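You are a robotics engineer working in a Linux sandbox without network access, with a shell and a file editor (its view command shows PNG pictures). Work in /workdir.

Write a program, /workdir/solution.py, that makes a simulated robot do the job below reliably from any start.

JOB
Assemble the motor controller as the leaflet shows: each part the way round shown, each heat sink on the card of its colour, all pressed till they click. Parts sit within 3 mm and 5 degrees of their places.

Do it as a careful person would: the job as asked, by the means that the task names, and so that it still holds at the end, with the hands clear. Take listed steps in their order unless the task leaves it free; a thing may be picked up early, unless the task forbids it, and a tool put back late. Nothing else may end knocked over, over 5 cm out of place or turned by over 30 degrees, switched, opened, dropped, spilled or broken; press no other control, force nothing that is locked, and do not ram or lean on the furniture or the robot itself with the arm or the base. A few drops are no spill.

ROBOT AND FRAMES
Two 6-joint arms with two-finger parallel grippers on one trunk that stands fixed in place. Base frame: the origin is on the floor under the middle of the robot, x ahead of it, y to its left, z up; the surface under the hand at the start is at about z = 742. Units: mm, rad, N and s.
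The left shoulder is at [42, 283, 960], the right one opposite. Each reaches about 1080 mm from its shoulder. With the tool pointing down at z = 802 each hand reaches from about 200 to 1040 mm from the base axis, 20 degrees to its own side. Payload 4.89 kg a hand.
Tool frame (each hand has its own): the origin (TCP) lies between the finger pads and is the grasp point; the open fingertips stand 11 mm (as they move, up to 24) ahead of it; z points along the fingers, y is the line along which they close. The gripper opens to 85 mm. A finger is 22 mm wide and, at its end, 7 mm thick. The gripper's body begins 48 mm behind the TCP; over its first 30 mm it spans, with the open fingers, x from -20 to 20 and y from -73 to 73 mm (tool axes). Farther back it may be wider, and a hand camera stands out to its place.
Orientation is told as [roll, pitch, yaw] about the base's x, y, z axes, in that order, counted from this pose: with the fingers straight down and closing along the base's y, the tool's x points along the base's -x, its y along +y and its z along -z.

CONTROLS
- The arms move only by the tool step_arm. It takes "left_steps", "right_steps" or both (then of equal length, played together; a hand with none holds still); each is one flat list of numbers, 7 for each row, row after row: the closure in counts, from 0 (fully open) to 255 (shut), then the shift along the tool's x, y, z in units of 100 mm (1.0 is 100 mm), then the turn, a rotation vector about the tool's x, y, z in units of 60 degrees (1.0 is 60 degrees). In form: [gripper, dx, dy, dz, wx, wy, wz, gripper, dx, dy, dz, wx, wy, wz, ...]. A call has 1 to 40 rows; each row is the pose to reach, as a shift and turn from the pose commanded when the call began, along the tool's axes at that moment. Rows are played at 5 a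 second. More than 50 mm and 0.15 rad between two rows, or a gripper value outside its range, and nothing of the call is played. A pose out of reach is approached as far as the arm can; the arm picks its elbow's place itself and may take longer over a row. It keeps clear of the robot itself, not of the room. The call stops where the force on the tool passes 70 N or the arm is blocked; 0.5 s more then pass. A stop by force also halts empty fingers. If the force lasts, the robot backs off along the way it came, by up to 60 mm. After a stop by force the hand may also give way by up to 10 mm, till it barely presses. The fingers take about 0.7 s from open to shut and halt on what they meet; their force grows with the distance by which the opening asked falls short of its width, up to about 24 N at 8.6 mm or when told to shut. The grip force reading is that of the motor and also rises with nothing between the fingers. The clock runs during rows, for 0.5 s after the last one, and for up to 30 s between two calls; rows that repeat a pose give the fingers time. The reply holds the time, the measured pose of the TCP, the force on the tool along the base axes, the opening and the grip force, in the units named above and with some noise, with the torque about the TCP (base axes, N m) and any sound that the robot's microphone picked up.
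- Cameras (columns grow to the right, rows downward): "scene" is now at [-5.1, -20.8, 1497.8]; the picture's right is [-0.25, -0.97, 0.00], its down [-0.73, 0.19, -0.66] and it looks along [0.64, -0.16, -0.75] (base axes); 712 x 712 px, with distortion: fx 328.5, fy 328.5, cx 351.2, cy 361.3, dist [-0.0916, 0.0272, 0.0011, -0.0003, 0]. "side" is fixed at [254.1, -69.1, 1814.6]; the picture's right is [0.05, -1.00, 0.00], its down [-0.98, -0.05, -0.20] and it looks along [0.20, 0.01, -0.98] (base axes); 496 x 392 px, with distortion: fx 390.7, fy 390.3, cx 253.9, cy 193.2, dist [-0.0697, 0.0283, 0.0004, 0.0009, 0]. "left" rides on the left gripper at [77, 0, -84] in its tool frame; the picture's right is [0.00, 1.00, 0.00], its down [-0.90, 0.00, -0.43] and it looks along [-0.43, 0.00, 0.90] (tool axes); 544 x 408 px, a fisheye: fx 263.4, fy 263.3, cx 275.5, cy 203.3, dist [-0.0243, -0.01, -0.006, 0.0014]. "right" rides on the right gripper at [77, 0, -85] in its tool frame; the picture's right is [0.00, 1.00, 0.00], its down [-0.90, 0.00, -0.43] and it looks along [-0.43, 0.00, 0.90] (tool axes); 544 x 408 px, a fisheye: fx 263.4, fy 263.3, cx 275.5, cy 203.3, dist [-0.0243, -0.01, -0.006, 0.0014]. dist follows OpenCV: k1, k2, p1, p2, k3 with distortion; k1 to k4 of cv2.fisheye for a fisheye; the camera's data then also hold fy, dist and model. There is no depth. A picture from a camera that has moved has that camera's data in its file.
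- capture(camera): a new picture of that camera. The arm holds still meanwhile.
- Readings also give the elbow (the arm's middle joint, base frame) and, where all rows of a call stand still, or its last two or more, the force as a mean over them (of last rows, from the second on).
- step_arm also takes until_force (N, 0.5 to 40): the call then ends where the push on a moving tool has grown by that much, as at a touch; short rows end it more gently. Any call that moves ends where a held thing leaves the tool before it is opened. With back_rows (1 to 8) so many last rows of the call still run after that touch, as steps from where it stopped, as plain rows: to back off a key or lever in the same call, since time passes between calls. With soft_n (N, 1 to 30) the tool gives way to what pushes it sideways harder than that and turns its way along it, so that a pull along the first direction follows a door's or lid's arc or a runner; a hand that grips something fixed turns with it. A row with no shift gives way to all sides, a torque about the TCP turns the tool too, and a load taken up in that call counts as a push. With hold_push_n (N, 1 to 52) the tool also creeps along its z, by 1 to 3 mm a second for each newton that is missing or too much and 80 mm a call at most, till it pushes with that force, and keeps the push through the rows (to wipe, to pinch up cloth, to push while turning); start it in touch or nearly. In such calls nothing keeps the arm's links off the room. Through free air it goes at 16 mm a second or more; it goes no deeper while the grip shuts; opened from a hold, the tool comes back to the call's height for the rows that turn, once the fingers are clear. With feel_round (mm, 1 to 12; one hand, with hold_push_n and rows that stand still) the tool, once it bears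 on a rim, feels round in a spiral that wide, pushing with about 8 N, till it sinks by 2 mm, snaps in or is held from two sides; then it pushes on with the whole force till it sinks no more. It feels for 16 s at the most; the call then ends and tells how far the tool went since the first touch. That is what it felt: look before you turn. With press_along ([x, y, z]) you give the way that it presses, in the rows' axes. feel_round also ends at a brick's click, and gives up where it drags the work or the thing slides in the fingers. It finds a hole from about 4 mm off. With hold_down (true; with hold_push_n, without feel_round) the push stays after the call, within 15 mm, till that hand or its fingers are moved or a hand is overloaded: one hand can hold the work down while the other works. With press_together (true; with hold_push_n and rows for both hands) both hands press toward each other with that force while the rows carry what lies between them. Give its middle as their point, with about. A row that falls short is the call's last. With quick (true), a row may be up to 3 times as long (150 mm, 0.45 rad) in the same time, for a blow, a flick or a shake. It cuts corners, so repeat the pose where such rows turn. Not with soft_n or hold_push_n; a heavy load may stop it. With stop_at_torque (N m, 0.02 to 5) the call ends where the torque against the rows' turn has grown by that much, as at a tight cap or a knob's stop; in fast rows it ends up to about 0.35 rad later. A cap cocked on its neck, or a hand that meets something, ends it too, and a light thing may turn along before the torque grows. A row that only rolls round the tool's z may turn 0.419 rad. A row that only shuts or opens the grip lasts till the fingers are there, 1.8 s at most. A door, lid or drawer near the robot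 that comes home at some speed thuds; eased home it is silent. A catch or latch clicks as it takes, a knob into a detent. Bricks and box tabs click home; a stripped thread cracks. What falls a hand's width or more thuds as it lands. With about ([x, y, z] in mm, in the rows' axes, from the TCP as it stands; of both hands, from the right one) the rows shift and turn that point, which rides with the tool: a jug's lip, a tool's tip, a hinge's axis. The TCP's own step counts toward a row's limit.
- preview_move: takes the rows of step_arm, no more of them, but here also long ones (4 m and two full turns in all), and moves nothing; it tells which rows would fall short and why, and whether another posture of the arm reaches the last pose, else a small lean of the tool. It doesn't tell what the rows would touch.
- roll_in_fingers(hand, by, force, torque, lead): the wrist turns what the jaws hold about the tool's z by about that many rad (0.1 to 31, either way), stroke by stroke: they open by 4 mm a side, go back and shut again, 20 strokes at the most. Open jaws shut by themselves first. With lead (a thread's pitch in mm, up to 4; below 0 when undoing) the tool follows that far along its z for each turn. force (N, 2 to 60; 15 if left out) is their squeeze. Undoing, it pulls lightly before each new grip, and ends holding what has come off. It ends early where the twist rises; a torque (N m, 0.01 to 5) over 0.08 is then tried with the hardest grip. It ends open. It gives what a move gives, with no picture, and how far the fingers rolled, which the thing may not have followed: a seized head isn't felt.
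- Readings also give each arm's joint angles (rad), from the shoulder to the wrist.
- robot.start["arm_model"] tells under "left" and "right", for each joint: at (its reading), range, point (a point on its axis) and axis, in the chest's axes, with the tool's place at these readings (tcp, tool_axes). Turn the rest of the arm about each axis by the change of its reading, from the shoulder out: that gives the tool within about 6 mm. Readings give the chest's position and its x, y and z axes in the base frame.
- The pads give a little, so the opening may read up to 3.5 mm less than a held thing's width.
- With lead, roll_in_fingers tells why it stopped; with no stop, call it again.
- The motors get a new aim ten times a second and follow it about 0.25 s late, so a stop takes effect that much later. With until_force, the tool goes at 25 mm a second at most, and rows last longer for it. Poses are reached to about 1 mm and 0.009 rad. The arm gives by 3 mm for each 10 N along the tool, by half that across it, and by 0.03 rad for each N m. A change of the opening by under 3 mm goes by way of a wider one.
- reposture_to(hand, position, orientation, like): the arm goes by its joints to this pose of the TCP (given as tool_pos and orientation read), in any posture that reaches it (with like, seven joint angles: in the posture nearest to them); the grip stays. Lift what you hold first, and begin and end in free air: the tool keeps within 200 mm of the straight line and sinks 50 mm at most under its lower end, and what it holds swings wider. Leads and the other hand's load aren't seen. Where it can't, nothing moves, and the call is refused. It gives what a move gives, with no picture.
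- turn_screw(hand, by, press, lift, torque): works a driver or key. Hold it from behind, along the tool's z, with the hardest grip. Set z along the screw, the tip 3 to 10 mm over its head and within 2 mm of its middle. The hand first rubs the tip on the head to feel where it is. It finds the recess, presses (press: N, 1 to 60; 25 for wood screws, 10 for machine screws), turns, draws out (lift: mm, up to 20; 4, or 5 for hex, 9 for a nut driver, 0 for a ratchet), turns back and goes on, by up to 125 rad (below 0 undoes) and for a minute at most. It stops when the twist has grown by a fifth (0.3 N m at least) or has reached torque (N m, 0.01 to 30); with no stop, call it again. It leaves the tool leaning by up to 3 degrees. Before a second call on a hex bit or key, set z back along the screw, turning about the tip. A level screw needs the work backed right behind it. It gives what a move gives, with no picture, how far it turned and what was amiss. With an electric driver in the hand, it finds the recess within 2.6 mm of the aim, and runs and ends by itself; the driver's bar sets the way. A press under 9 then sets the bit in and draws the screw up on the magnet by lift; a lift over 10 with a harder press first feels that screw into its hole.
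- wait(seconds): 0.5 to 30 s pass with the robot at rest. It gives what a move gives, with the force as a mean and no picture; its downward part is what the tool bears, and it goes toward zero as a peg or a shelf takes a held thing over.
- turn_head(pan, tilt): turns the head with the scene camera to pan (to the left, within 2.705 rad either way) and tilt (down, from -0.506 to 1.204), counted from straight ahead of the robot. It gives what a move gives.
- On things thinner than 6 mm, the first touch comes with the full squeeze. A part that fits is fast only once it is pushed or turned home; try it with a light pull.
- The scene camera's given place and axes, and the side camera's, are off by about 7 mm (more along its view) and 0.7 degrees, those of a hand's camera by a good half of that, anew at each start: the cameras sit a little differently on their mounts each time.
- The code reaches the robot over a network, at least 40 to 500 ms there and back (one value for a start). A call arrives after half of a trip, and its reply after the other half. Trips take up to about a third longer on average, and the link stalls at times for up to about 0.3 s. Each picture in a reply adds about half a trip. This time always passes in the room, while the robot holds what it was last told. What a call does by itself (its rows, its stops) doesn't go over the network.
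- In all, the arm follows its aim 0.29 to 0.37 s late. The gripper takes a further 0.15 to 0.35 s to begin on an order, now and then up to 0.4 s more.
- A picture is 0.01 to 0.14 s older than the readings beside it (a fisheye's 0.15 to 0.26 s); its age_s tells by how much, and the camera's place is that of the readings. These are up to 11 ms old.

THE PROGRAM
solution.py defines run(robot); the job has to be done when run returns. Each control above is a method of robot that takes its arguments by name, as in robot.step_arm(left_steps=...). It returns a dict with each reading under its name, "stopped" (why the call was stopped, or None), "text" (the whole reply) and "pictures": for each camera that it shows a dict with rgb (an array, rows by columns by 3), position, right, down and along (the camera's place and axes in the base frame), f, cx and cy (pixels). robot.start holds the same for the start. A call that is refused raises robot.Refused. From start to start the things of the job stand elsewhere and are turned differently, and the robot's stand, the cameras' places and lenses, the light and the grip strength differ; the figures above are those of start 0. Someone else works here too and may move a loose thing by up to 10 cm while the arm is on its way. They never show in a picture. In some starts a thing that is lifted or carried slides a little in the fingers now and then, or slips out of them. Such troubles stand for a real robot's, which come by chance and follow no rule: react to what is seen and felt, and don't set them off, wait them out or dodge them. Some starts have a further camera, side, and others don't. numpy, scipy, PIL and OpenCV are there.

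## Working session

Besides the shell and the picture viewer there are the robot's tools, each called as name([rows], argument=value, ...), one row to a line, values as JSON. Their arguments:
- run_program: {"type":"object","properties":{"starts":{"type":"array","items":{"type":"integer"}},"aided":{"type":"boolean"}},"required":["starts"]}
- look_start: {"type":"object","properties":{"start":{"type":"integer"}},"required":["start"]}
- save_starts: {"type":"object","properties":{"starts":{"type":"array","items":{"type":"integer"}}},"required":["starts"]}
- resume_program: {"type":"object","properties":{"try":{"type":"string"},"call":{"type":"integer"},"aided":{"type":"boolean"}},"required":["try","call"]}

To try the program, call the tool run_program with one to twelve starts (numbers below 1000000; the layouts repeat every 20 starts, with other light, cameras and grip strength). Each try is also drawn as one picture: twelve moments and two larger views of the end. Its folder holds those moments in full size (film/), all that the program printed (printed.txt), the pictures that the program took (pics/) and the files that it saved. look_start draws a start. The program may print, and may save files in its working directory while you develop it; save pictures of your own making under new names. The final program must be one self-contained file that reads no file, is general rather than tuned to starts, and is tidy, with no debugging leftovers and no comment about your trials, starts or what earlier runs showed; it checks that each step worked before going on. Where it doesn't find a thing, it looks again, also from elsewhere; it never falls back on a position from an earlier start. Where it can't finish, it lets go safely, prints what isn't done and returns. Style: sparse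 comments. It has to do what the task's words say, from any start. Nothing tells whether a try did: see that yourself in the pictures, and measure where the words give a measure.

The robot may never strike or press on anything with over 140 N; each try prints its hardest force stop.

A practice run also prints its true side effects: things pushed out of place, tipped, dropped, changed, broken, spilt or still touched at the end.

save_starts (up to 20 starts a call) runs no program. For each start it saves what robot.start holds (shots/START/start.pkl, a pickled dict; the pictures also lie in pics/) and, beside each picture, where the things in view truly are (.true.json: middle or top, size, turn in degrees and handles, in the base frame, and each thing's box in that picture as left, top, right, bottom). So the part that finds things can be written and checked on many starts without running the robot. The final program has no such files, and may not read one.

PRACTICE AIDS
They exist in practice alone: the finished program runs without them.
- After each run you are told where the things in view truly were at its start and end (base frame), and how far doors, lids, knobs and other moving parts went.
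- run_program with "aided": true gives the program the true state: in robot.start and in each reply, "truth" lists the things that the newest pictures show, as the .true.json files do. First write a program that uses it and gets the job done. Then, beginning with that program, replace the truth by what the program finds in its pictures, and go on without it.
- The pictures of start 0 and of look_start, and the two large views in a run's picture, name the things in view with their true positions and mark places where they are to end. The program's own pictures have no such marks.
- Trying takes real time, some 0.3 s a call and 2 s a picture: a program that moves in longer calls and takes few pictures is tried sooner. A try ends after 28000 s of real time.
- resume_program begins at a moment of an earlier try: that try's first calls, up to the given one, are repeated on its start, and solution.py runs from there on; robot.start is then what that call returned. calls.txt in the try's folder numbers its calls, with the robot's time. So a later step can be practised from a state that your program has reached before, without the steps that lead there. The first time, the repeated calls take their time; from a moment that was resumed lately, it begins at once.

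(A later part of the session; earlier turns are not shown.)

```bash
cd /workdir && cat src/c_see.py src/d_arm.py
```

```text
FAMILIES = (("table",), ("dark", "steel"), ("red",), ("orange", "yellow"), ("green", "teal"), ("blue",), ("purple",))


def chroma(rgb):
    rgb = np.log(np.maximum(rgb, 0) + 10)
    return np.stack([rgb[..., 0] - rgb[..., 1], rgb[..., 2] - rgb[..., 1]], -1)


def family(rgb):
    """Sort colours into FAMILIES by their hue."""
    index, paints = zip(*((i, PAINT[name]) for i, names in enumerate(FAMILIES[2:], 2) for name in names))
    tint = chroma(rgb)
    found = np.take(index, (tint @ unit(chroma(COLOURS[list(paints)])).T).argmax(-1))
    found[np.linalg.norm(tint - 0.4 * chroma(COLOURS[0]), axis=-1) < 0.27] = 1
    return found * ((np.linalg.norm(tint - chroma(COLOURS[0]), axis=-1) > 0.115) | (rgb[..., 1] < 65))


def balance(picture):
    """Scale the colours so that the table has its usual one."""
    rgb = picture.rgb[::4, ::4].reshape(-1, 3)
    rgb = rgb[(rgb.min(1) > 45) & (rgb.max(1) < 250)]
    hue = np.log(rgb[:, [0, 2]] / rgb[:, 1:2])
    middle = np.log(COLOURS[0, [0, 2]] / COLOURS[0, 1])
    for width in (0.2, 0.12, 0.07):
        near = np.linalg.norm(hue - middle, axis=1) < width
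        if near.sum() < 200:
            return picture
        middle = np.median(hue[near], 0)
    green = np.clip(np.percentile(rgb[near, 1], 60), 120, 215)
    picture.rgb = picture.rgb * (COLOURS[0] / (green * np.exp([middle[0], 0, middle[1]]))).astype(np.float32)
    return picture


class Patch:
    """A square view of a picture, aimed at a point, in which shapes can be tried against the bare table."""

    def __init__(self, picture, middle, radius, reach, cells=26):
        self.eye, self.middle = picture.eye, np.array(middle, float)
        sight = unit(self.middle - self.eye)
        right = unit(np.cross(picture.pose[:3, 1], sight))
        pixel = np.linalg.norm(self.middle - self.eye) / picture.focal[0]
        self.cell = max(0.9 * pixel, radius / cells)
        self.pad = int(reach / self.cell) + 1
        n = int((radius + 5) / self.cell) + 2 + self.pad
        steps = np.arange(-n, n + 1) * self.cell
        self.points = self.middle + steps[:, None, None] * np.cross(sight, right) + steps[None, :, None] * right
        self.inner = np.s_[self.pad:-self.pad, self.pad:-self.pad]
        self.seen, self.plain = picture.sees(self.points), picture.sees(self.points, True)
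        rgb = picture.sample(picture.project(self.points))
        self.bare = self.plain & (family(rgb) == 0)
        self.ground = np.median(rgb[self.bare], 0) if self.bare.sum() > 30 else COLOURS[0]
        self.blur = np.hypot(0.9 * pixel / self.cell, 0.8)
        self.deshadow = np.eye(3) - 0.6 * np.outer(unit(self.ground), unit(self.ground))
        self.gap = self.filtered((rgb - self.ground) * self.seen[..., None], 0.8)

    def filtered(self, image, blur):
        return cv2.GaussianBlur(np.float32(image @ self.deshadow), (0, 0), blur)

    def draw(self, shape, pose, points):
        """How the shape should differ from the table, how light and glare would change that, and its mask."""
        back = inv(pose)
        _, piece, axis = shape.cast(apply(back, self.eye), (points - self.eye).reshape(-1, 3) @ back[:3, :3].T)
        inside = (piece >= 0)[:, None]
        colour = shape.shade(piece, axis, pose, 0)
        level = inside * np.abs(pose[2, axis])[:, None] * np.ones(3)
        layers = colour - inside * self.ground, 0.3 * colour, 50 * level
        return [self.filtered(layer.reshape(points.shape), self.blur) for layer in layers], inside.reshape(points.shape[:2])

    @staticmethod
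    def explained(match, gram):
        """The squared difference that the layers explain, given their products with the picture and each other."""
        rest = match[..., 1:] - gram[0, 1:]
        stiff = gram[1:, 1:] + 0.01 * gram[0, 0] * np.eye(2)
        x = np.clip(rest @ np.linalg.inv(stiff + 1e-3), (-1.3, -0.1), (1.6, 3))
        return 2 * match[..., 0] - gram[0, 0] + (2 * x * rest - (x @ stiff) * x).sum(-1)

    def slide(self, shape, pose):
        """The shape's best score over all level shifts, and the shifted pose."""
        layers, _ = self.draw(shape, pose, self.points[self.inner])
        flat = np.reshape(layers, (3, -1))
        gap = self.gap * self.plain[..., None]
        score = self.explained(np.stack([cv2.matchTemplate(gap, t, cv2.TM_CCORR) for t in layers], -1), flat @ flat.T)
        row, column = np.unravel_index(score.argmax(), score.shape)
        half = (len(self.points) - len(score)) // 2
        ray = self.points[row + half, column + half] - self.eye
        moved = self.eye + ray * (self.middle[2] - self.eye[2]) / ray[2] - self.middle
        return score.max() * self.cell ** 2, shift(*moved) @ pose

    def judge(self, shape, pose):
        """The shape's score, how well it accounts for all that is in and round it, and the share of it seen."""
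        layers, inside = self.draw(shape, pose, self.points)
        away = cv2.distanceTransform(np.uint8(~inside), cv2.DIST_L2, 3)
        near = (away < 2 + 3 / self.cell) & self.plain
        ring = near & (away > 2)
        used = (near | (inside & self.seen)) & ~(ring & self.bare)
        flat, gap = np.array([t[used].ravel() for t in layers]), self.gap[used].ravel()
        score = self.explained(flat @ gap, flat @ flat.T)
        fit = score / (gap @ gap + 1) - 0.4 * max(0.85 - self.bare[ring].sum() / (ring.sum() + 1), 0)
        return score * self.cell ** 2, fit, self.seen[inside].sum() / (inside.sum() + 1)


class Sighting:
    """A part as one picture shows it."""

    def __init__(self, kind, pose, picture, patch):
        self.kind, self.pose, self.eye, self.patch = kind, pose, picture.eye, patch
        self.middle = apply(pose, kind.shape.centre)
        self.score, self.fit, self.share = patch.judge(kind.shape, pose)
        self.distance = np.linalg.norm(self.middle - picture.eye)

    @property
    def lies_as_usual(self):
        return self.pose[2, :3] @ self.kind.rests[0][2, :3] > 0.95

    def overlaps(self, other):
        return np.linalg.norm(self.middle - other.middle) < 0.55 * (self.kind.shape.radius + other.kind.shape.radius)

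    def sharpened(self, picture):
        """The same part, fitted to the picture's edges; it may also be half a turn round."""
        shape, trials = self.kind.shape, []
        for turn in (0,) if 180 in self.kind.turns and self.pose[2, 2] > 0.99 else (0, 180):
            pose = shift(*self.middle) @ spin("z", turn) @ shift(*-self.middle) @ self.pose
            sigma = (2, 2, 0.1, 0.003, 0.003, 0.1)
            pose = refine([picture], shape, pose, sigma, reaches=(3, 2, 1.5), ground=self.patch.ground)[0]
            trials.append(Sighting(self.kind, pose, picture, self.patch))
        return max(trials, key=lambda s: s.score)


def on_level(picture, point, z):
    ray = point - picture.eye
    return picture.eye + ray * (z - picture.eye[2]) / ray[2]


def try_rest(picture, kind, rest, near, floor, step=15):
    """Search turns and shifts of a part that lies in one way near a point."""
    shape = kind.shape
    middle = on_level(picture, near, floor + apply(rest, shape.centre)[2])
    patch = Patch(picture, middle, shape.radius, 8 + 0.4 * shape.radius)
    span = 360 // len(kind.turns) if abs(rest[2, 2]) > 0.99 else 360

    def at(yaw):
        return (*patch.slide(shape, shift(middle[0], middle[1], floor) @ spin("z", yaw) @ rest), yaw)

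    trials = sorted((at(yaw) for yaw in range(0, span, step)), key=lambda t: -t[0])
    trials += [at(t[2] + d * step / 3) for t in trials[:2] for d in (-1, 1)]
    return Sighting(kind, max(trials, key=lambda t: t[0])[1], picture, patch)


def level_grid(low, high, z, cell):
    x, y = np.meshgrid(np.arange(low[0], high[0], cell), np.arange(low[1], high[1], cell), indexing="ij")
    return np.stack([x, y, np.full_like(x, z)], -1)


def spot_board(picture, table):
    """The board's rough pose in a picture, or None."""
    grid = level_grid((100, -900), (1200, 900), table + BOARD_HEIGHT, 6.0)
    green = (family(picture.sample(picture.project(grid))) == family(COLOURS)[PAINT["board"]]) & picture.sees(grid)
    heat = cv2.blur(np.float32(green), (25, 25))
    if heat.max() < 0.3:
        return None
    middle = grid.reshape(-1, 3)[heat.argmax()]
    patch = Patch(picture, middle, BOARD.radius, 70, 40)
    trials = [(*patch.slide(BOARD, shift(*middle) @ spin("z", yaw)), yaw) for yaw in range(0, 360, 10)]
    _, pose, yaw = max(trials, key=lambda t: t[0])
    patch = Patch(picture, pose[:3, 3], BOARD.radius, 20, 60)
    trials = [patch.slide(BOARD, shift(*pose[:3, 3]) @ spin("z", yaw + d)) for d in np.arange(-7.5, 8, 1.5)]
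    pose = max(trials, key=lambda t: t[0])[1]
    return pose if patch.judge(BOARD, pose)[1] > 0.5 else None


def spot_blobs(picture, grid):
    """Coloured spots amid bare table: a point of the level grid, the kinds it could be, and if it stands alone."""
    rgb = picture.sample(picture.project(grid))
    colour, sight = family(rgb), grid - picture.eye
    seen = picture.sees(grid, True) & (np.linalg.norm(sight[..., :2], axis=2) < 1.25 * -sight[..., 2])
    bare, known = (cv2.blur(np.float32(mask), (41, 41)) for mask in (seen & (colour == 0), seen))
    masks = [((colour == 1) & (rgb[..., 1] < 90), ("dark",)), *((colour == i, FAMILIES[i]) for i in range(1, len(FAMILIES)))]
    for mask, paints in masks:
        heat = cv2.GaussianBlur(np.float32(seen & mask), (0, 0), 2.7) * (bare > 0.45 * known)
        _, labels, stats, _ = cv2.connectedComponentsWithStats(np.uint8(heat > 0.25))
        peaks = (heat > 0.3) & (heat == cv2.dilate(heat, np.ones((15, 15), np.uint8)))
        for near, label in zip(grid[peaks], labels[peaks]):
            yield near, [kind for kind in KINDS.values() if kind.paint in paints], stats[label, 2:4].max() < 36


def calibrate(pictures, board, mount, board_sigma):
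    """Fit the board's pose and the camera's place on the hand to pictures of the board; also gives the fit's quality."""
    def placed(x):
        for picture in pictures:
            picture.pose = picture.tool @ mount @ twist(x[6:])
        return board @ twist(x[:6])

    def misfit(x):
        pose = placed(x)
        return np.concatenate([edge_gaps(p, pose, e) for p, e in zip(pictures, edges)]), weight

    x, sigma = np.zeros(12), np.array([*board_sigma, 5, 5, 5, 0.01, 0.01, 0.01])
    edges = []
    for picture in pictures:
        patch = Patch(picture, board[:3, 3], BOARD.radius, 25, 60)
        own = max((patch.slide(BOARD, board @ spin("z", d)) for d in (-2, 0, 2)), key=lambda t: t[0])[1]
        own = refine([picture], BOARD, own, (5, 5, 8, 0.02, 0.02, 0.03), reaches=(6, 5, 4, 3, 2), ground=COLOURS[0])[0]
        edges.append(find_edges(picture, BOARD, own, 2, COLOURS[0]))
    weight = 0.3 * np.concatenate([e[3] for e in edges])
    for scale in (20, 5, 2):
        x = solve(misfit, x, sigma, scale, 2)
    for reach in (3, 2, 1.5):
        pose = placed(x)
        edges = [find_edges(p, BOARD, pose, reach, COLOURS[0]) for p in pictures]
        weight = 0.3 * np.concatenate([e[3] for e in edges])
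        x = solve(misfit, x, sigma, 0.4 * reach, 3)
    quality = weight @ (np.abs(misfit(x)[0]) < 0.6) / (weight.sum() + 1)
    return placed(x), mount @ twist(x[6:]), quality


CAMERA_MOUNT = shift(77, 0, -85) @ spin("y", -25.5) @ spin("z", 90)
OPEN = 85.1


class Trouble(Exception):
    """A step did not go as planned; the caller looks again and tries anew."""


class Arm:
    """One arm: its readings, the pose last commanded, its kinematics and its camera."""

    def __init__(self, robot, side, sounds):
        self.robot, self.side, self.sounds = robot, side, sounds
        self.read(robot.start)
        self.aim, self.opening = self.pose, self.width
        self.mount, self.calibrated, self.parked = CAMERA_MOUNT, False, False
        self.first_view = robot.start["pictures"][side], self.pose, self.width
        model = robot.start["arm_model"][side]
        joint, across = np.array(model["point"], float), np.array(model["axis"][1], float)
        self.base = joint[0] + robot.start["chest position"]
        self.offset = (joint - joint[0]) @ across
        flat = joint - self.offset[:, None] * across
        self.upper, self.fore = np.linalg.norm(flat[3] - flat[1]), np.linalg.norm(flat[4] - flat[3])
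        self.link = abs((joint[6] - joint[5]) @ np.array(model["axis"][5], float))
        self.hand = abs((np.array(model["tcp"]) - joint[5]) @ np.array(model["axis"][6], float))
        self.roll_limit = np.degrees(model["range"][6][1])

    def read(self, reply):
        turn = Rotation.from_euler("xyz", reply[self.side + "_orientation"]).as_matrix()
        self.pose = frame(turn @ TOOL_DOWN, reply[self.side + "_tool_pos"])
        self.width = reply[self.side + "_width"]
        self.force = np.array(reply[self.side + "_wrist_force"], float)
        self.stopped = reply.get("stopped")
        self.heard = str(reply.get("heard", ""))
        if self.heard:
            self.sounds.append(self.heard)

    def posture(self, poses):
        """For tool poses: the room left to the arm's limits, its yaw free of wraps, and points along its links."""
        z, x = poses[:, :3, 2], poses[:, :3, 0]
        wrist = poses[:, :3, 3] - self.hand * z
        rel = wrist - self.base
        radius = np.hypot(rel[:, 0], rel[:, 1])
        pan = np.arctan2(rel[:, 1], rel[:, 0]) - np.arcsin(np.clip(self.offset[5] / radius, -1, 1))
        ahead = np.stack([np.cos(pan), np.sin(pan), 0 * pan], 1)
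        across = np.cross(UP, ahead)
        link = unit(np.cross(z, across))
        inner = wrist - self.link * link
        outer = inner - (self.offset[5] - self.offset[4]) * across
        far, high = ((outer - self.base) * ahead).sum(1), outer[:, 2] - self.base[2]
        span = np.hypot(far, high)
        bend = np.clip((self.upper ** 2 + span ** 2 - self.fore ** 2) / (2 * self.upper * span), -1, 1)
        rise = np.arctan2(high, far) + np.arccos(bend)
        elbow = self.base + self.upper * (np.cos(rise)[:, None] * ahead + np.sin(rise)[:, None] * UP)
        roll = np.degrees(np.arctan2((np.cross(x, link) * z).sum(1), -(x * link).sum(1)))
        room = np.min([self.upper + self.fore - 15 - span, span - 170, far - 60, 3 * (self.roll_limit - 5 - np.abs(roll)),
                       600 * (0.9 - np.abs((z * across).sum(1)))], 0)
        cap = outer - np.sign(self.offset[5]) * 20 * across
        links = [wrist + 100 * z, wrist + 50 * z, wrist, wrist - 20 * z, inner, inner - 20 * link, cap,
                 *(outer + t * (elbow - outer) for t in (0, 0.15, 0.3, 0.5, 0.75, 1))]
        return room, np.degrees(pan) - roll, np.stack(links, 1)

    def path(self, start, end, step=45.0):
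        """Poses from start to end; the hand rolls the way that its last joint allows."""
        ends = []
        for pose, near in zip((start, end), self.posture(np.array([start, end]))[1]):
            lean = Rotation.align_vectors([pose[:3, 2]], [-UP])[0]
            yaw = heading(frame(lean.inv().as_matrix() @ pose[:3, :3] @ TOOL_DOWN))
            ends.append(np.concatenate([pose[:3, 3], lean.as_rotvec(), [np.radians(near + wrap(yaw - near))]]))
        change = ends[1] - ends[0]
        turn = np.hypot(np.linalg.norm(change[3:6]), change[6]) * (1.2 if np.abs(change[3:6]).max() > 0.1 else 1)
        n = int(max(np.linalg.norm(change[:3]) / step, turn / 0.143)) + 1
        rows = ends[0] + change * np.arange(1, n + 1)[:, None] / n
        return [twist(row) @ spin("z", np.degrees(row[6])) @ frame(TOOL_DOWN) for row in rows]

    def play(self, poses, opening=None, **options):
        """Play poses as rows, in as many calls as it takes; gives False if the arm was stopped."""
        if opening is not None:
            self.opening = opening
        closure = float(np.clip(3 * (OPEN - self.opening), 0, 255))
        heard, self.parked = "", False
        for first in range(0, len(poses), 40):
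            rows = []
            for pose in poses[first:first + 40]:
                step = inv(self.aim) @ pose
                rows += [closure, *map(float, step[:3, 3] / 100), *map(float, rotvec(step) / np.radians(60))]
            try:
                self.read(self.robot.step_arm(**{self.side + "_steps": rows}, **options))
            except self.robot.Refused as why:
                raise Trouble(f"move refused: {why}")
            heard = self.heard = heard + self.heard
            drifted = np.linalg.norm(self.pose[:3, 3] - pose[:3, 3]) > 4
            self.aim = self.pose if self.stopped or drifted or "hold_push_n" in options else pose
            if self.stopped:
                return False
        return True

    def move(self, *stops, opening=None, settle=2, step=45.0, **options):
        poses = [self.aim]
        for stop in stops:
            poses += self.path(poses[-1], stop, step)
        return self.play(poses[1:] + poses[-1:] * settle, opening, **options)

    def reach(self, pose):
        """Go to a pose close by, and take out what the readings show to be left of the way."""
        for _ in range(3):
            self.aim = self.pose
            if not self.move(pose):
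                raise Trouble(f"stopped on the way: {self.stopped}")
            if np.abs(self.pose[:3, 3] - pose[:3, 3]).max() < 0.55 and angle(inv(self.pose) @ pose) < 0.6:
                break

    def grip(self, opening):
        self.play([self.aim] * 3, opening)

    def view(self, data, pose, width):
        picture = Picture(data, pose @ self.mount)
        picture.tool, picture.blinds = pose, [(gripper_shape(width), pose)]
        return picture

    def picture(self):
        return balance(self.view(self.robot.capture(camera=self.side)["pictures"][self.side], self.pose, self.width))
```

```bash
cd /workdir && cat src/e_bench.py src/f_plan.py
```

```text
class Bench:
    """What is known of the table: the board, the parts and where it is bare."""

    def __init__(self, board):
        self.board, self.loose, self.fitted, self.upset = board, [], [], set()
        self.corner = np.round(board[:2, 3]) - (460, 520)
        self.cells = level_grid(self.corner + 0.5, self.corner + (960, 1200), 0, 2.0)
        self.bare = np.zeros(self.cells.shape[:2], bool)
        self.searched = np.zeros_like(self.bare)

    @property
    def table(self):
        return self.board[2, 3] - BOARD_HEIGHT

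    def around(self, point, radius):
        return np.linalg.norm(self.cells[..., :2] - point[:2], axis=2) < radius

    def assembly(self, near=np.zeros(3), radius=np.inf):
        """The board with what is fitted to it, as far as it lies near a point of its frame."""
        pieces = BOARD.pieces[1:] + [(np.add(p[0], foot), *p[1:]) for kind, foot in self.fitted for p in kind.shape.pieces]
        return Shape(BOARD.pieces[:1] + [p for p in pieces if np.linalg.norm(np.subtract(p[0], near)[:2]) < radius], 2.0)

    def mark_bare(self, picture):
        """Note where a picture shows the bare table; gives the cells that it shows at all."""
        picture.backdrops = [(BASE, self.board)] + [(kind.block, self.board @ shift(*foot)) for kind, foot in self.fitted]
        floor = self.cells + self.table * UP
        sight = floor - picture.eye
        seen = np.linalg.norm(sight[..., :2], axis=2) < 1.8 * -sight[..., 2]
        seen[seen] = picture.sees(floor[seen], True)
        bare = seen & (family(picture.sample(picture.project(floor))) == 0)
        self.bare |= cv2.morphologyEx(np.uint8(bare), cv2.MORPH_OPEN, np.ones((3, 3), np.uint8)) > 0
        return seen

    def take_in(self, picture, focus=None, thorough=False):
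        """Learn from a picture which parts lie on the table; near focus, look afresh."""
        seen, floor = self.mark_bare(picture), self.cells + self.table * UP
        self.searched |= cv2.erode(np.uint8(self.shows_well(picture, floor, False)), np.ones((17, 17), np.uint8)) > 0

        def in_focus(point):
            return focus is not None and np.linalg.norm((point - focus)[:2]) < 40

        def still_good(old):
            if in_focus(old.middle):
                return False
            if not self.shows_well(picture, old.middle + 0.7 * (old.kind.block.corners - old.kind.shape.centre)).all():
                return True
            new = Sighting(old.kind, old.pose, picture, Patch(picture, old.middle, old.kind.shape.radius, 1))
            return new.fit > 0 and (new.distance > 0.8 * old.distance or new.fit > 0.7)

        before, self.loose = self.loose, [old for old in self.loose if still_good(old)]
        found, tried = [], []
        for near, kinds, alone in spot_blobs(picture, floor + 10 * UP):
            kinds = [k for k in kinds if not any(k is kind and np.linalg.norm(near - at) < 6 for kind, at in tried)]
            known = any(np.linalg.norm((old.middle - near)[:2]) < 0.8 * old.kind.shape.radius for old in self.loose)
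            if known or not (alone or thorough or in_focus(near)):
                continue
            tried += [(kind, near) for kind in kinds]
            for kind in kinds:
                rests = kind.rests if kind in self.upset or (thorough and alone) else kind.rests[:1]
                trials = [try_rest(picture, kind, rest, near, self.table) for rest in rests]
                found += [s for s in trials if s.fit > 0.5 and s.share > 0.75]
        for new in sorted(found, key=lambda s: -s.score * (1 if s.lies_as_usual else 0.93)):
            if not any(new.overlaps(old) for old in self.loose):
                self.loose.append(new.sharpened(picture) if new.distance < 240 else new)
        for old in before:
            if old.fit > 0.65 and not any(old.overlaps(new) for new in self.loose):
                self.searched &= ~self.around(old.middle, 130) | seen

    @staticmethod
    def shows_well(picture, points, against_table=True):
        sight = points - picture.eye
        good = (np.linalg.norm(sight[..., :2], axis=-1) < 1.1 * -sight[..., 2]) & (np.linalg.norm(sight, axis=-1) < 380)
        good[good] = picture.sees(points[good], against_table)
        return good

    def take_away(self, part):
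        self.loose.remove(part)
        self.bare |= self.around(part.middle, part.kind.shape.radius + 4)

    def heights(self, without):
        """The height over the table of whatever may stand on each square millimetre."""
        def fill(image, points, value, rim=0):
            hull = cv2.convexHull(np.int32((points[:, 1::-1] - self.corner[::-1]) * 16))
            cv2.fillConvexPoly(image, hull, float(value), shift=4)
            if rim:
                cv2.polylines(image, [hull], True, float(value), 2 * rim, shift=4)

        free = cv2.resize(np.uint8(self.bare), None, fx=2, fy=2, interpolation=cv2.INTER_NEAREST)
        fill(free, apply(self.board, BASE.corners), 1, 12)
        for part in (part for part in self.loose if part.fit > 0.6 or part is without):
            corners = apply(part.pose, part.kind.shape.corners)
            sight = corners - part.eye
            fill(free, np.vstack([corners, part.eye + sight * (self.table - part.eye[2]) / sight[:, 2:]]), 1, 5)
        free = cv2.morphologyEx(free, cv2.MORPH_CLOSE, np.ones((7, 7), np.uint8))
        _, labels, stats, _ = cv2.connectedComponentsWithStats(cv2.morphologyEx(free, cv2.MORPH_OPEN, np.ones((9, 9), np.uint8)))
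        free = labels == 1 + stats[1:, cv2.CC_STAT_AREA].argmax()

        # What is not known to be bare may rise away from the robot as the leaflet does; walls stand round the table.
        index = np.arange(len(free))[:, None]
        last_free = np.maximum.accumulate(np.where(free, index, -1), 0)
        next_free = np.minimum.accumulate(np.where(free, index, 2000)[::-1], 0)[::-1]
        heights = np.minimum(24 + 1.75 * (index - last_free), (next_free - last_free) ** 2 / 70).clip(30, 330)
        heights = np.float32(15 * np.ceil(heights / 15))
        heights[free | (last_free < 0)] = 0
        back, side = np.flatnonzero(free.sum(1) > 25)[-1], np.flatnonzero(free.sum(0) > 25)[0]
        heights[:, :side + 12] = np.minimum(heights[:, :side + 12], 45)
        heights[back + 12:], heights[:, :max(side - 12, 0)] = 2000, 2000

        things = [(BASE, self.board), (BOARD, self.board), *((k.shape, self.board @ shift(*f)) for k, f in self.fitted),
                  *((part.kind.shape, part.pose) for part in self.loose if part is not without)]
        blocks = [block for shape, pose in things for block in apply(pose, shape.corners).reshape(-1, 8, 3)]
        known = np.zeros_like(heights)
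        for block in sorted(blocks, key=lambda b: b[:, 2].max()):
            fill(known, block, np.ceil(block[:, 2].max() - self.table - 0.4))
        return np.maximum(heights, known)


class Room:
    """For any point over the table, its level distance to the nearest thing that reaches as high."""

    def __init__(self, bench, without=None):
        heights = bench.heights(without)
        self.corner, self.table, self.levels = bench.corner, bench.table, np.unique(heights)
        self.gaps = np.stack([cv2.convertScaleAbs(cv2.distanceTransform(np.uint8(heights < level), cv2.DIST_L2, 5), alpha=2)
                              for level in self.levels])

    def gap(self, points, radii=0):
        level = np.searchsorted(self.levels[:-1], points[..., 2] - radii - self.table - 0.5)
        cell = np.clip(points[..., :2] - self.corner + 0.5, 0, np.array(self.gaps.shape[1:]) - 1).astype(int)
        return self.gaps[level, cell[..., 0], cell[..., 1]] / 2 - 0.5 - radii

    def clearance(self, arm, poses, width, play=0.0, load=np.zeros((0, 3))):
        """The room round arm, gripper and load at each tool pose; below zero if they touch or it is out of reach."""
        reach, _, links = arm.posture(poses)
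        room = np.minimum(self.gap(links, 52).min(1), reach)
        points, radii = gripper_points(width, play)
        points, radii = np.float32(np.vstack([points, load])), np.float32(np.append(radii, np.zeros(len(load))))
        ok = np.float32(poses[room > 0])
        room[room > 0] = np.minimum(room[room > 0], self.gap(points @ ok[:, :3, :3].mT + ok[:, None, :3, 3], radii).min(1))
        return room


PLAY = 1.8


def raised(poses, by):
    return shift(0, 0, by) @ poses


@functools.cache
def grips(kind, axis):
    """The ways to hold a part across one of its axes: the width, tool poses in its frame and their merit."""
    middle, half = (kind.hold_low + kind.hold_high) / 2, (kind.hold_high - kind.hold_low) / 2
    width, fine = 2 * half[axis], kind.rests[0][2, 2] < 0.9
    tip = fingertip(width)
    face = np.array([(a * half[1 - axis], 0, b * half[2])
                     for a in (np.linspace(-1, 1, 15) if not kind.round else (-0.2, 0, 0.2)) for b in np.linspace(-1, 1, 9)])
    turns = [spin("z", flip) @ spin("y", lean) @ frame(TOOL_DOWN)
             for flip in (0, 180) for lean in np.arange(-180, 180, 5 if fine else 7.5)]
    offsets = np.arange(-10, 11, 1.0) if fine else (0,) if kind.round else (-6, -3, 0, 3, 6)
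    shifts = [shift(x, 0, depth - tip) for x in offsets for depth in np.arange(-3, 13, 1.0)]
    poses = (np.array(turns)[:, None] @ np.array(shifts)).reshape(-1, 4, 4)
    local = np.float32(face - poses[:, None, :3, 3]) @ np.float32(poses[:, :3, :3])
    beyond = np.stack([np.abs(local[..., 0]) - 6, local[..., 2] - tip + 5])
    inside = 5 - np.linalg.norm(beyond.clip(0), axis=0) - beyond.max(0).clip(None, 0)
    touch = np.clip(inside / (1.5 if fine else 4.5), 0, 1)
    cover = touch.mean(1)
    merit = np.sqrt(cover / cover.max()) - np.abs(touch @ face[:, 0]) / (touch.sum(1) + 1e-6) / 12
    merit -= 0.01 * np.abs(local[..., 0].mean(1)) + 0.005 * (tip - local[..., 2].mean(1))
    keep = merit > 0.2
    return width, shift(*middle) @ spin("z", 90 * (1 - axis)) @ poses[keep], merit[keep]


class Plan:
    """One arm takes a part with the tool at pick and brings the part to goal."""

    def __init__(self, score, arm, width, pick, goal, direct):
        self.score, self.arm, self.width, self.pick, self.goal, self.direct = score, arm, width, pick, goal, direct

    @property
    def look(self):
        return raised(self.pick, 25) @ shift(0, 0, -50)


class Planner:
    """Weighs the grips on one part: at its place on the table, in its seat, and where it could be set down between."""

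    def __init__(self, bench, part, foot, arms):
        self.bench, self.part, self.kind = bench, part, part.kind
        self.room = Room(bench, part)
        self.seats = [bench.board @ shift(*foot) @ spin("z", turn) for turn in self.kind.turns]
        self.ways = [(arm, *grips(self.kind, axis)) for arm in arms for axis in self.kind.axes]
        self.in_seat = [np.array([self.ease(arm, seat @ poses, width, merit, True) for seat in self.seats])
                        for arm, width, poses, merit in self.ways]

    def ease(self, arm, poses, width, so_far, seated=False):
        """How easy each tool pose is; minus infinity if it will not do."""
        lean = np.degrees(np.arccos(np.clip(-poses[:, 2, 2], -1, 1)))
        score = np.full(len(poses), -np.inf)
        ok = np.flatnonzero((lean < (48 if seated else 72)) & np.isfinite(so_far))
        room = self.room.clearance(arm, raised(poses[ok], -1.5 * seated), width, PLAY)
        ok, room = ok[room >= 1], room[room >= 1]
        spare = self.room.clearance(arm, raised(poses[ok], -1.5 * seated - 2), width, PLAY) >= 1
        score[ok] = 0.1 * np.minimum(room, 4) + 0.15 * spare - (1.2 if seated else 0.5) * (lean[ok] / 60) ** 2 - lean[ok] / 300
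        return score

    def taking(self, way, pose, wanted):
        """For each grip its best tool pose on a part that lies at pose, and the score of that."""
        arm, width, poses, merit = way
        picks = np.array([pose @ spin("z", turn) @ poses for turn in (self.kind.turns if self.kind.round else (0,))])
        scores = np.array([self.ease(arm, p, width, wanted) for p in picks])
        scores += 0.03 * picks[:, :, :3, 0] @ arm.aim[:3, 0]
        best = scores.argmax(0), np.arange(len(poses))
        return picks[best], scores[best] + merit - (0.3 if arm.parked else 0) - (0 if arm.calibrated else 0.3)

    def direct(self, pose):
        plans = []
        for way, in_seat in zip(self.ways, self.in_seat):
            picks, scores = self.taking(way, pose, in_seat.max(0))
            scores = scores + in_seat + 0.02 * np.array([((seat @ way[2])[:, :3, 0] * picks[:, :3, 0]).sum(1) for seat in self.seats])
            seat, i = np.unravel_index(scores.argmax(), scores.shape)
            goal = self.seats[seat] @ way[2][i] @ inv(picks[i]) @ pose
            plans.append(Plan(scores[seat, i], *way[:2], picks[i], goal, True))
        return max(plans, key=lambda plan: plan.score)

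    def clear_spots(self, count=3):
        """Open places on the table within reach of both arms."""
        cells = self.bench.cells[::5, ::5] + (self.bench.table + 2) * UP
        inland = 2 * cv2.distanceTransform(np.uint8(self.bench.bare), cv2.DIST_L2, 3)[::5, ::5]
        worth = np.minimum(self.room.gap(cells), 80) - 0.1 * np.linalg.norm(cells[..., :2] - (500, -50), axis=2)
        worth[inland < self.kind.shape.radius + 20] = -np.inf
        for _ in range(count):
            spot = cells.reshape(-1, 3)[worth.argmax()]
            worth[np.linalg.norm(cells - spot, axis=2) < 90] = -np.inf
            yield shift(spot[0], spot[1], self.bench.table)

    def by_table(self, to_beat):
        """The best way to set the part down so that it is easier to fit from there, or None."""
        now = self.part.pose[2, :3]
        rests = [rest for rest in self.kind.rests if rest is self.kind.rests[0] or rest[2, 2] > now[2] + 0.5]
        goals = [spot @ spin("z", yaw) @ rest for spot in self.clear_spots() for yaw in range(0, 360, 45) for rest in rests]
        worth = [max(self.direct(goal).score, goal[2, 2] - 4 if goal[2, 2] > now[2] + 0.5 else -np.inf) for goal in goals]
        takings = [self.taking(way, self.part.pose, way[3]) for way in self.ways]
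        best = None
        for onward, goal in sorted(zip(worth, goals), key=lambda pair: -pair[0]):
            if onward <= to_beat or (best and onward < best.onward - 0.3):
                break
            for (arm, width, _, _), (picks, scores) in zip(self.ways, takings):
                scores = scores + self.ease(arm, goal @ inv(self.part.pose) @ picks, width, scores) + onward
                if scores.max() > (best.score if best else -np.inf):
                    best = Plan(scores.max(), arm, width, picks[scores.argmax()], goal, False)
                    best.onward = onward
        return best

    def choose(self, reluctance):
        plan = self.direct(self.part.pose)
        usual = 0.5 if self.kind.rests[0][2, 2] < 0.9 else 1.5
        if plan.score < usual - reluctance:
            plan = self.by_table(plan.score + reluctance) or plan
        return plan if np.isfinite(plan.score) else None
```

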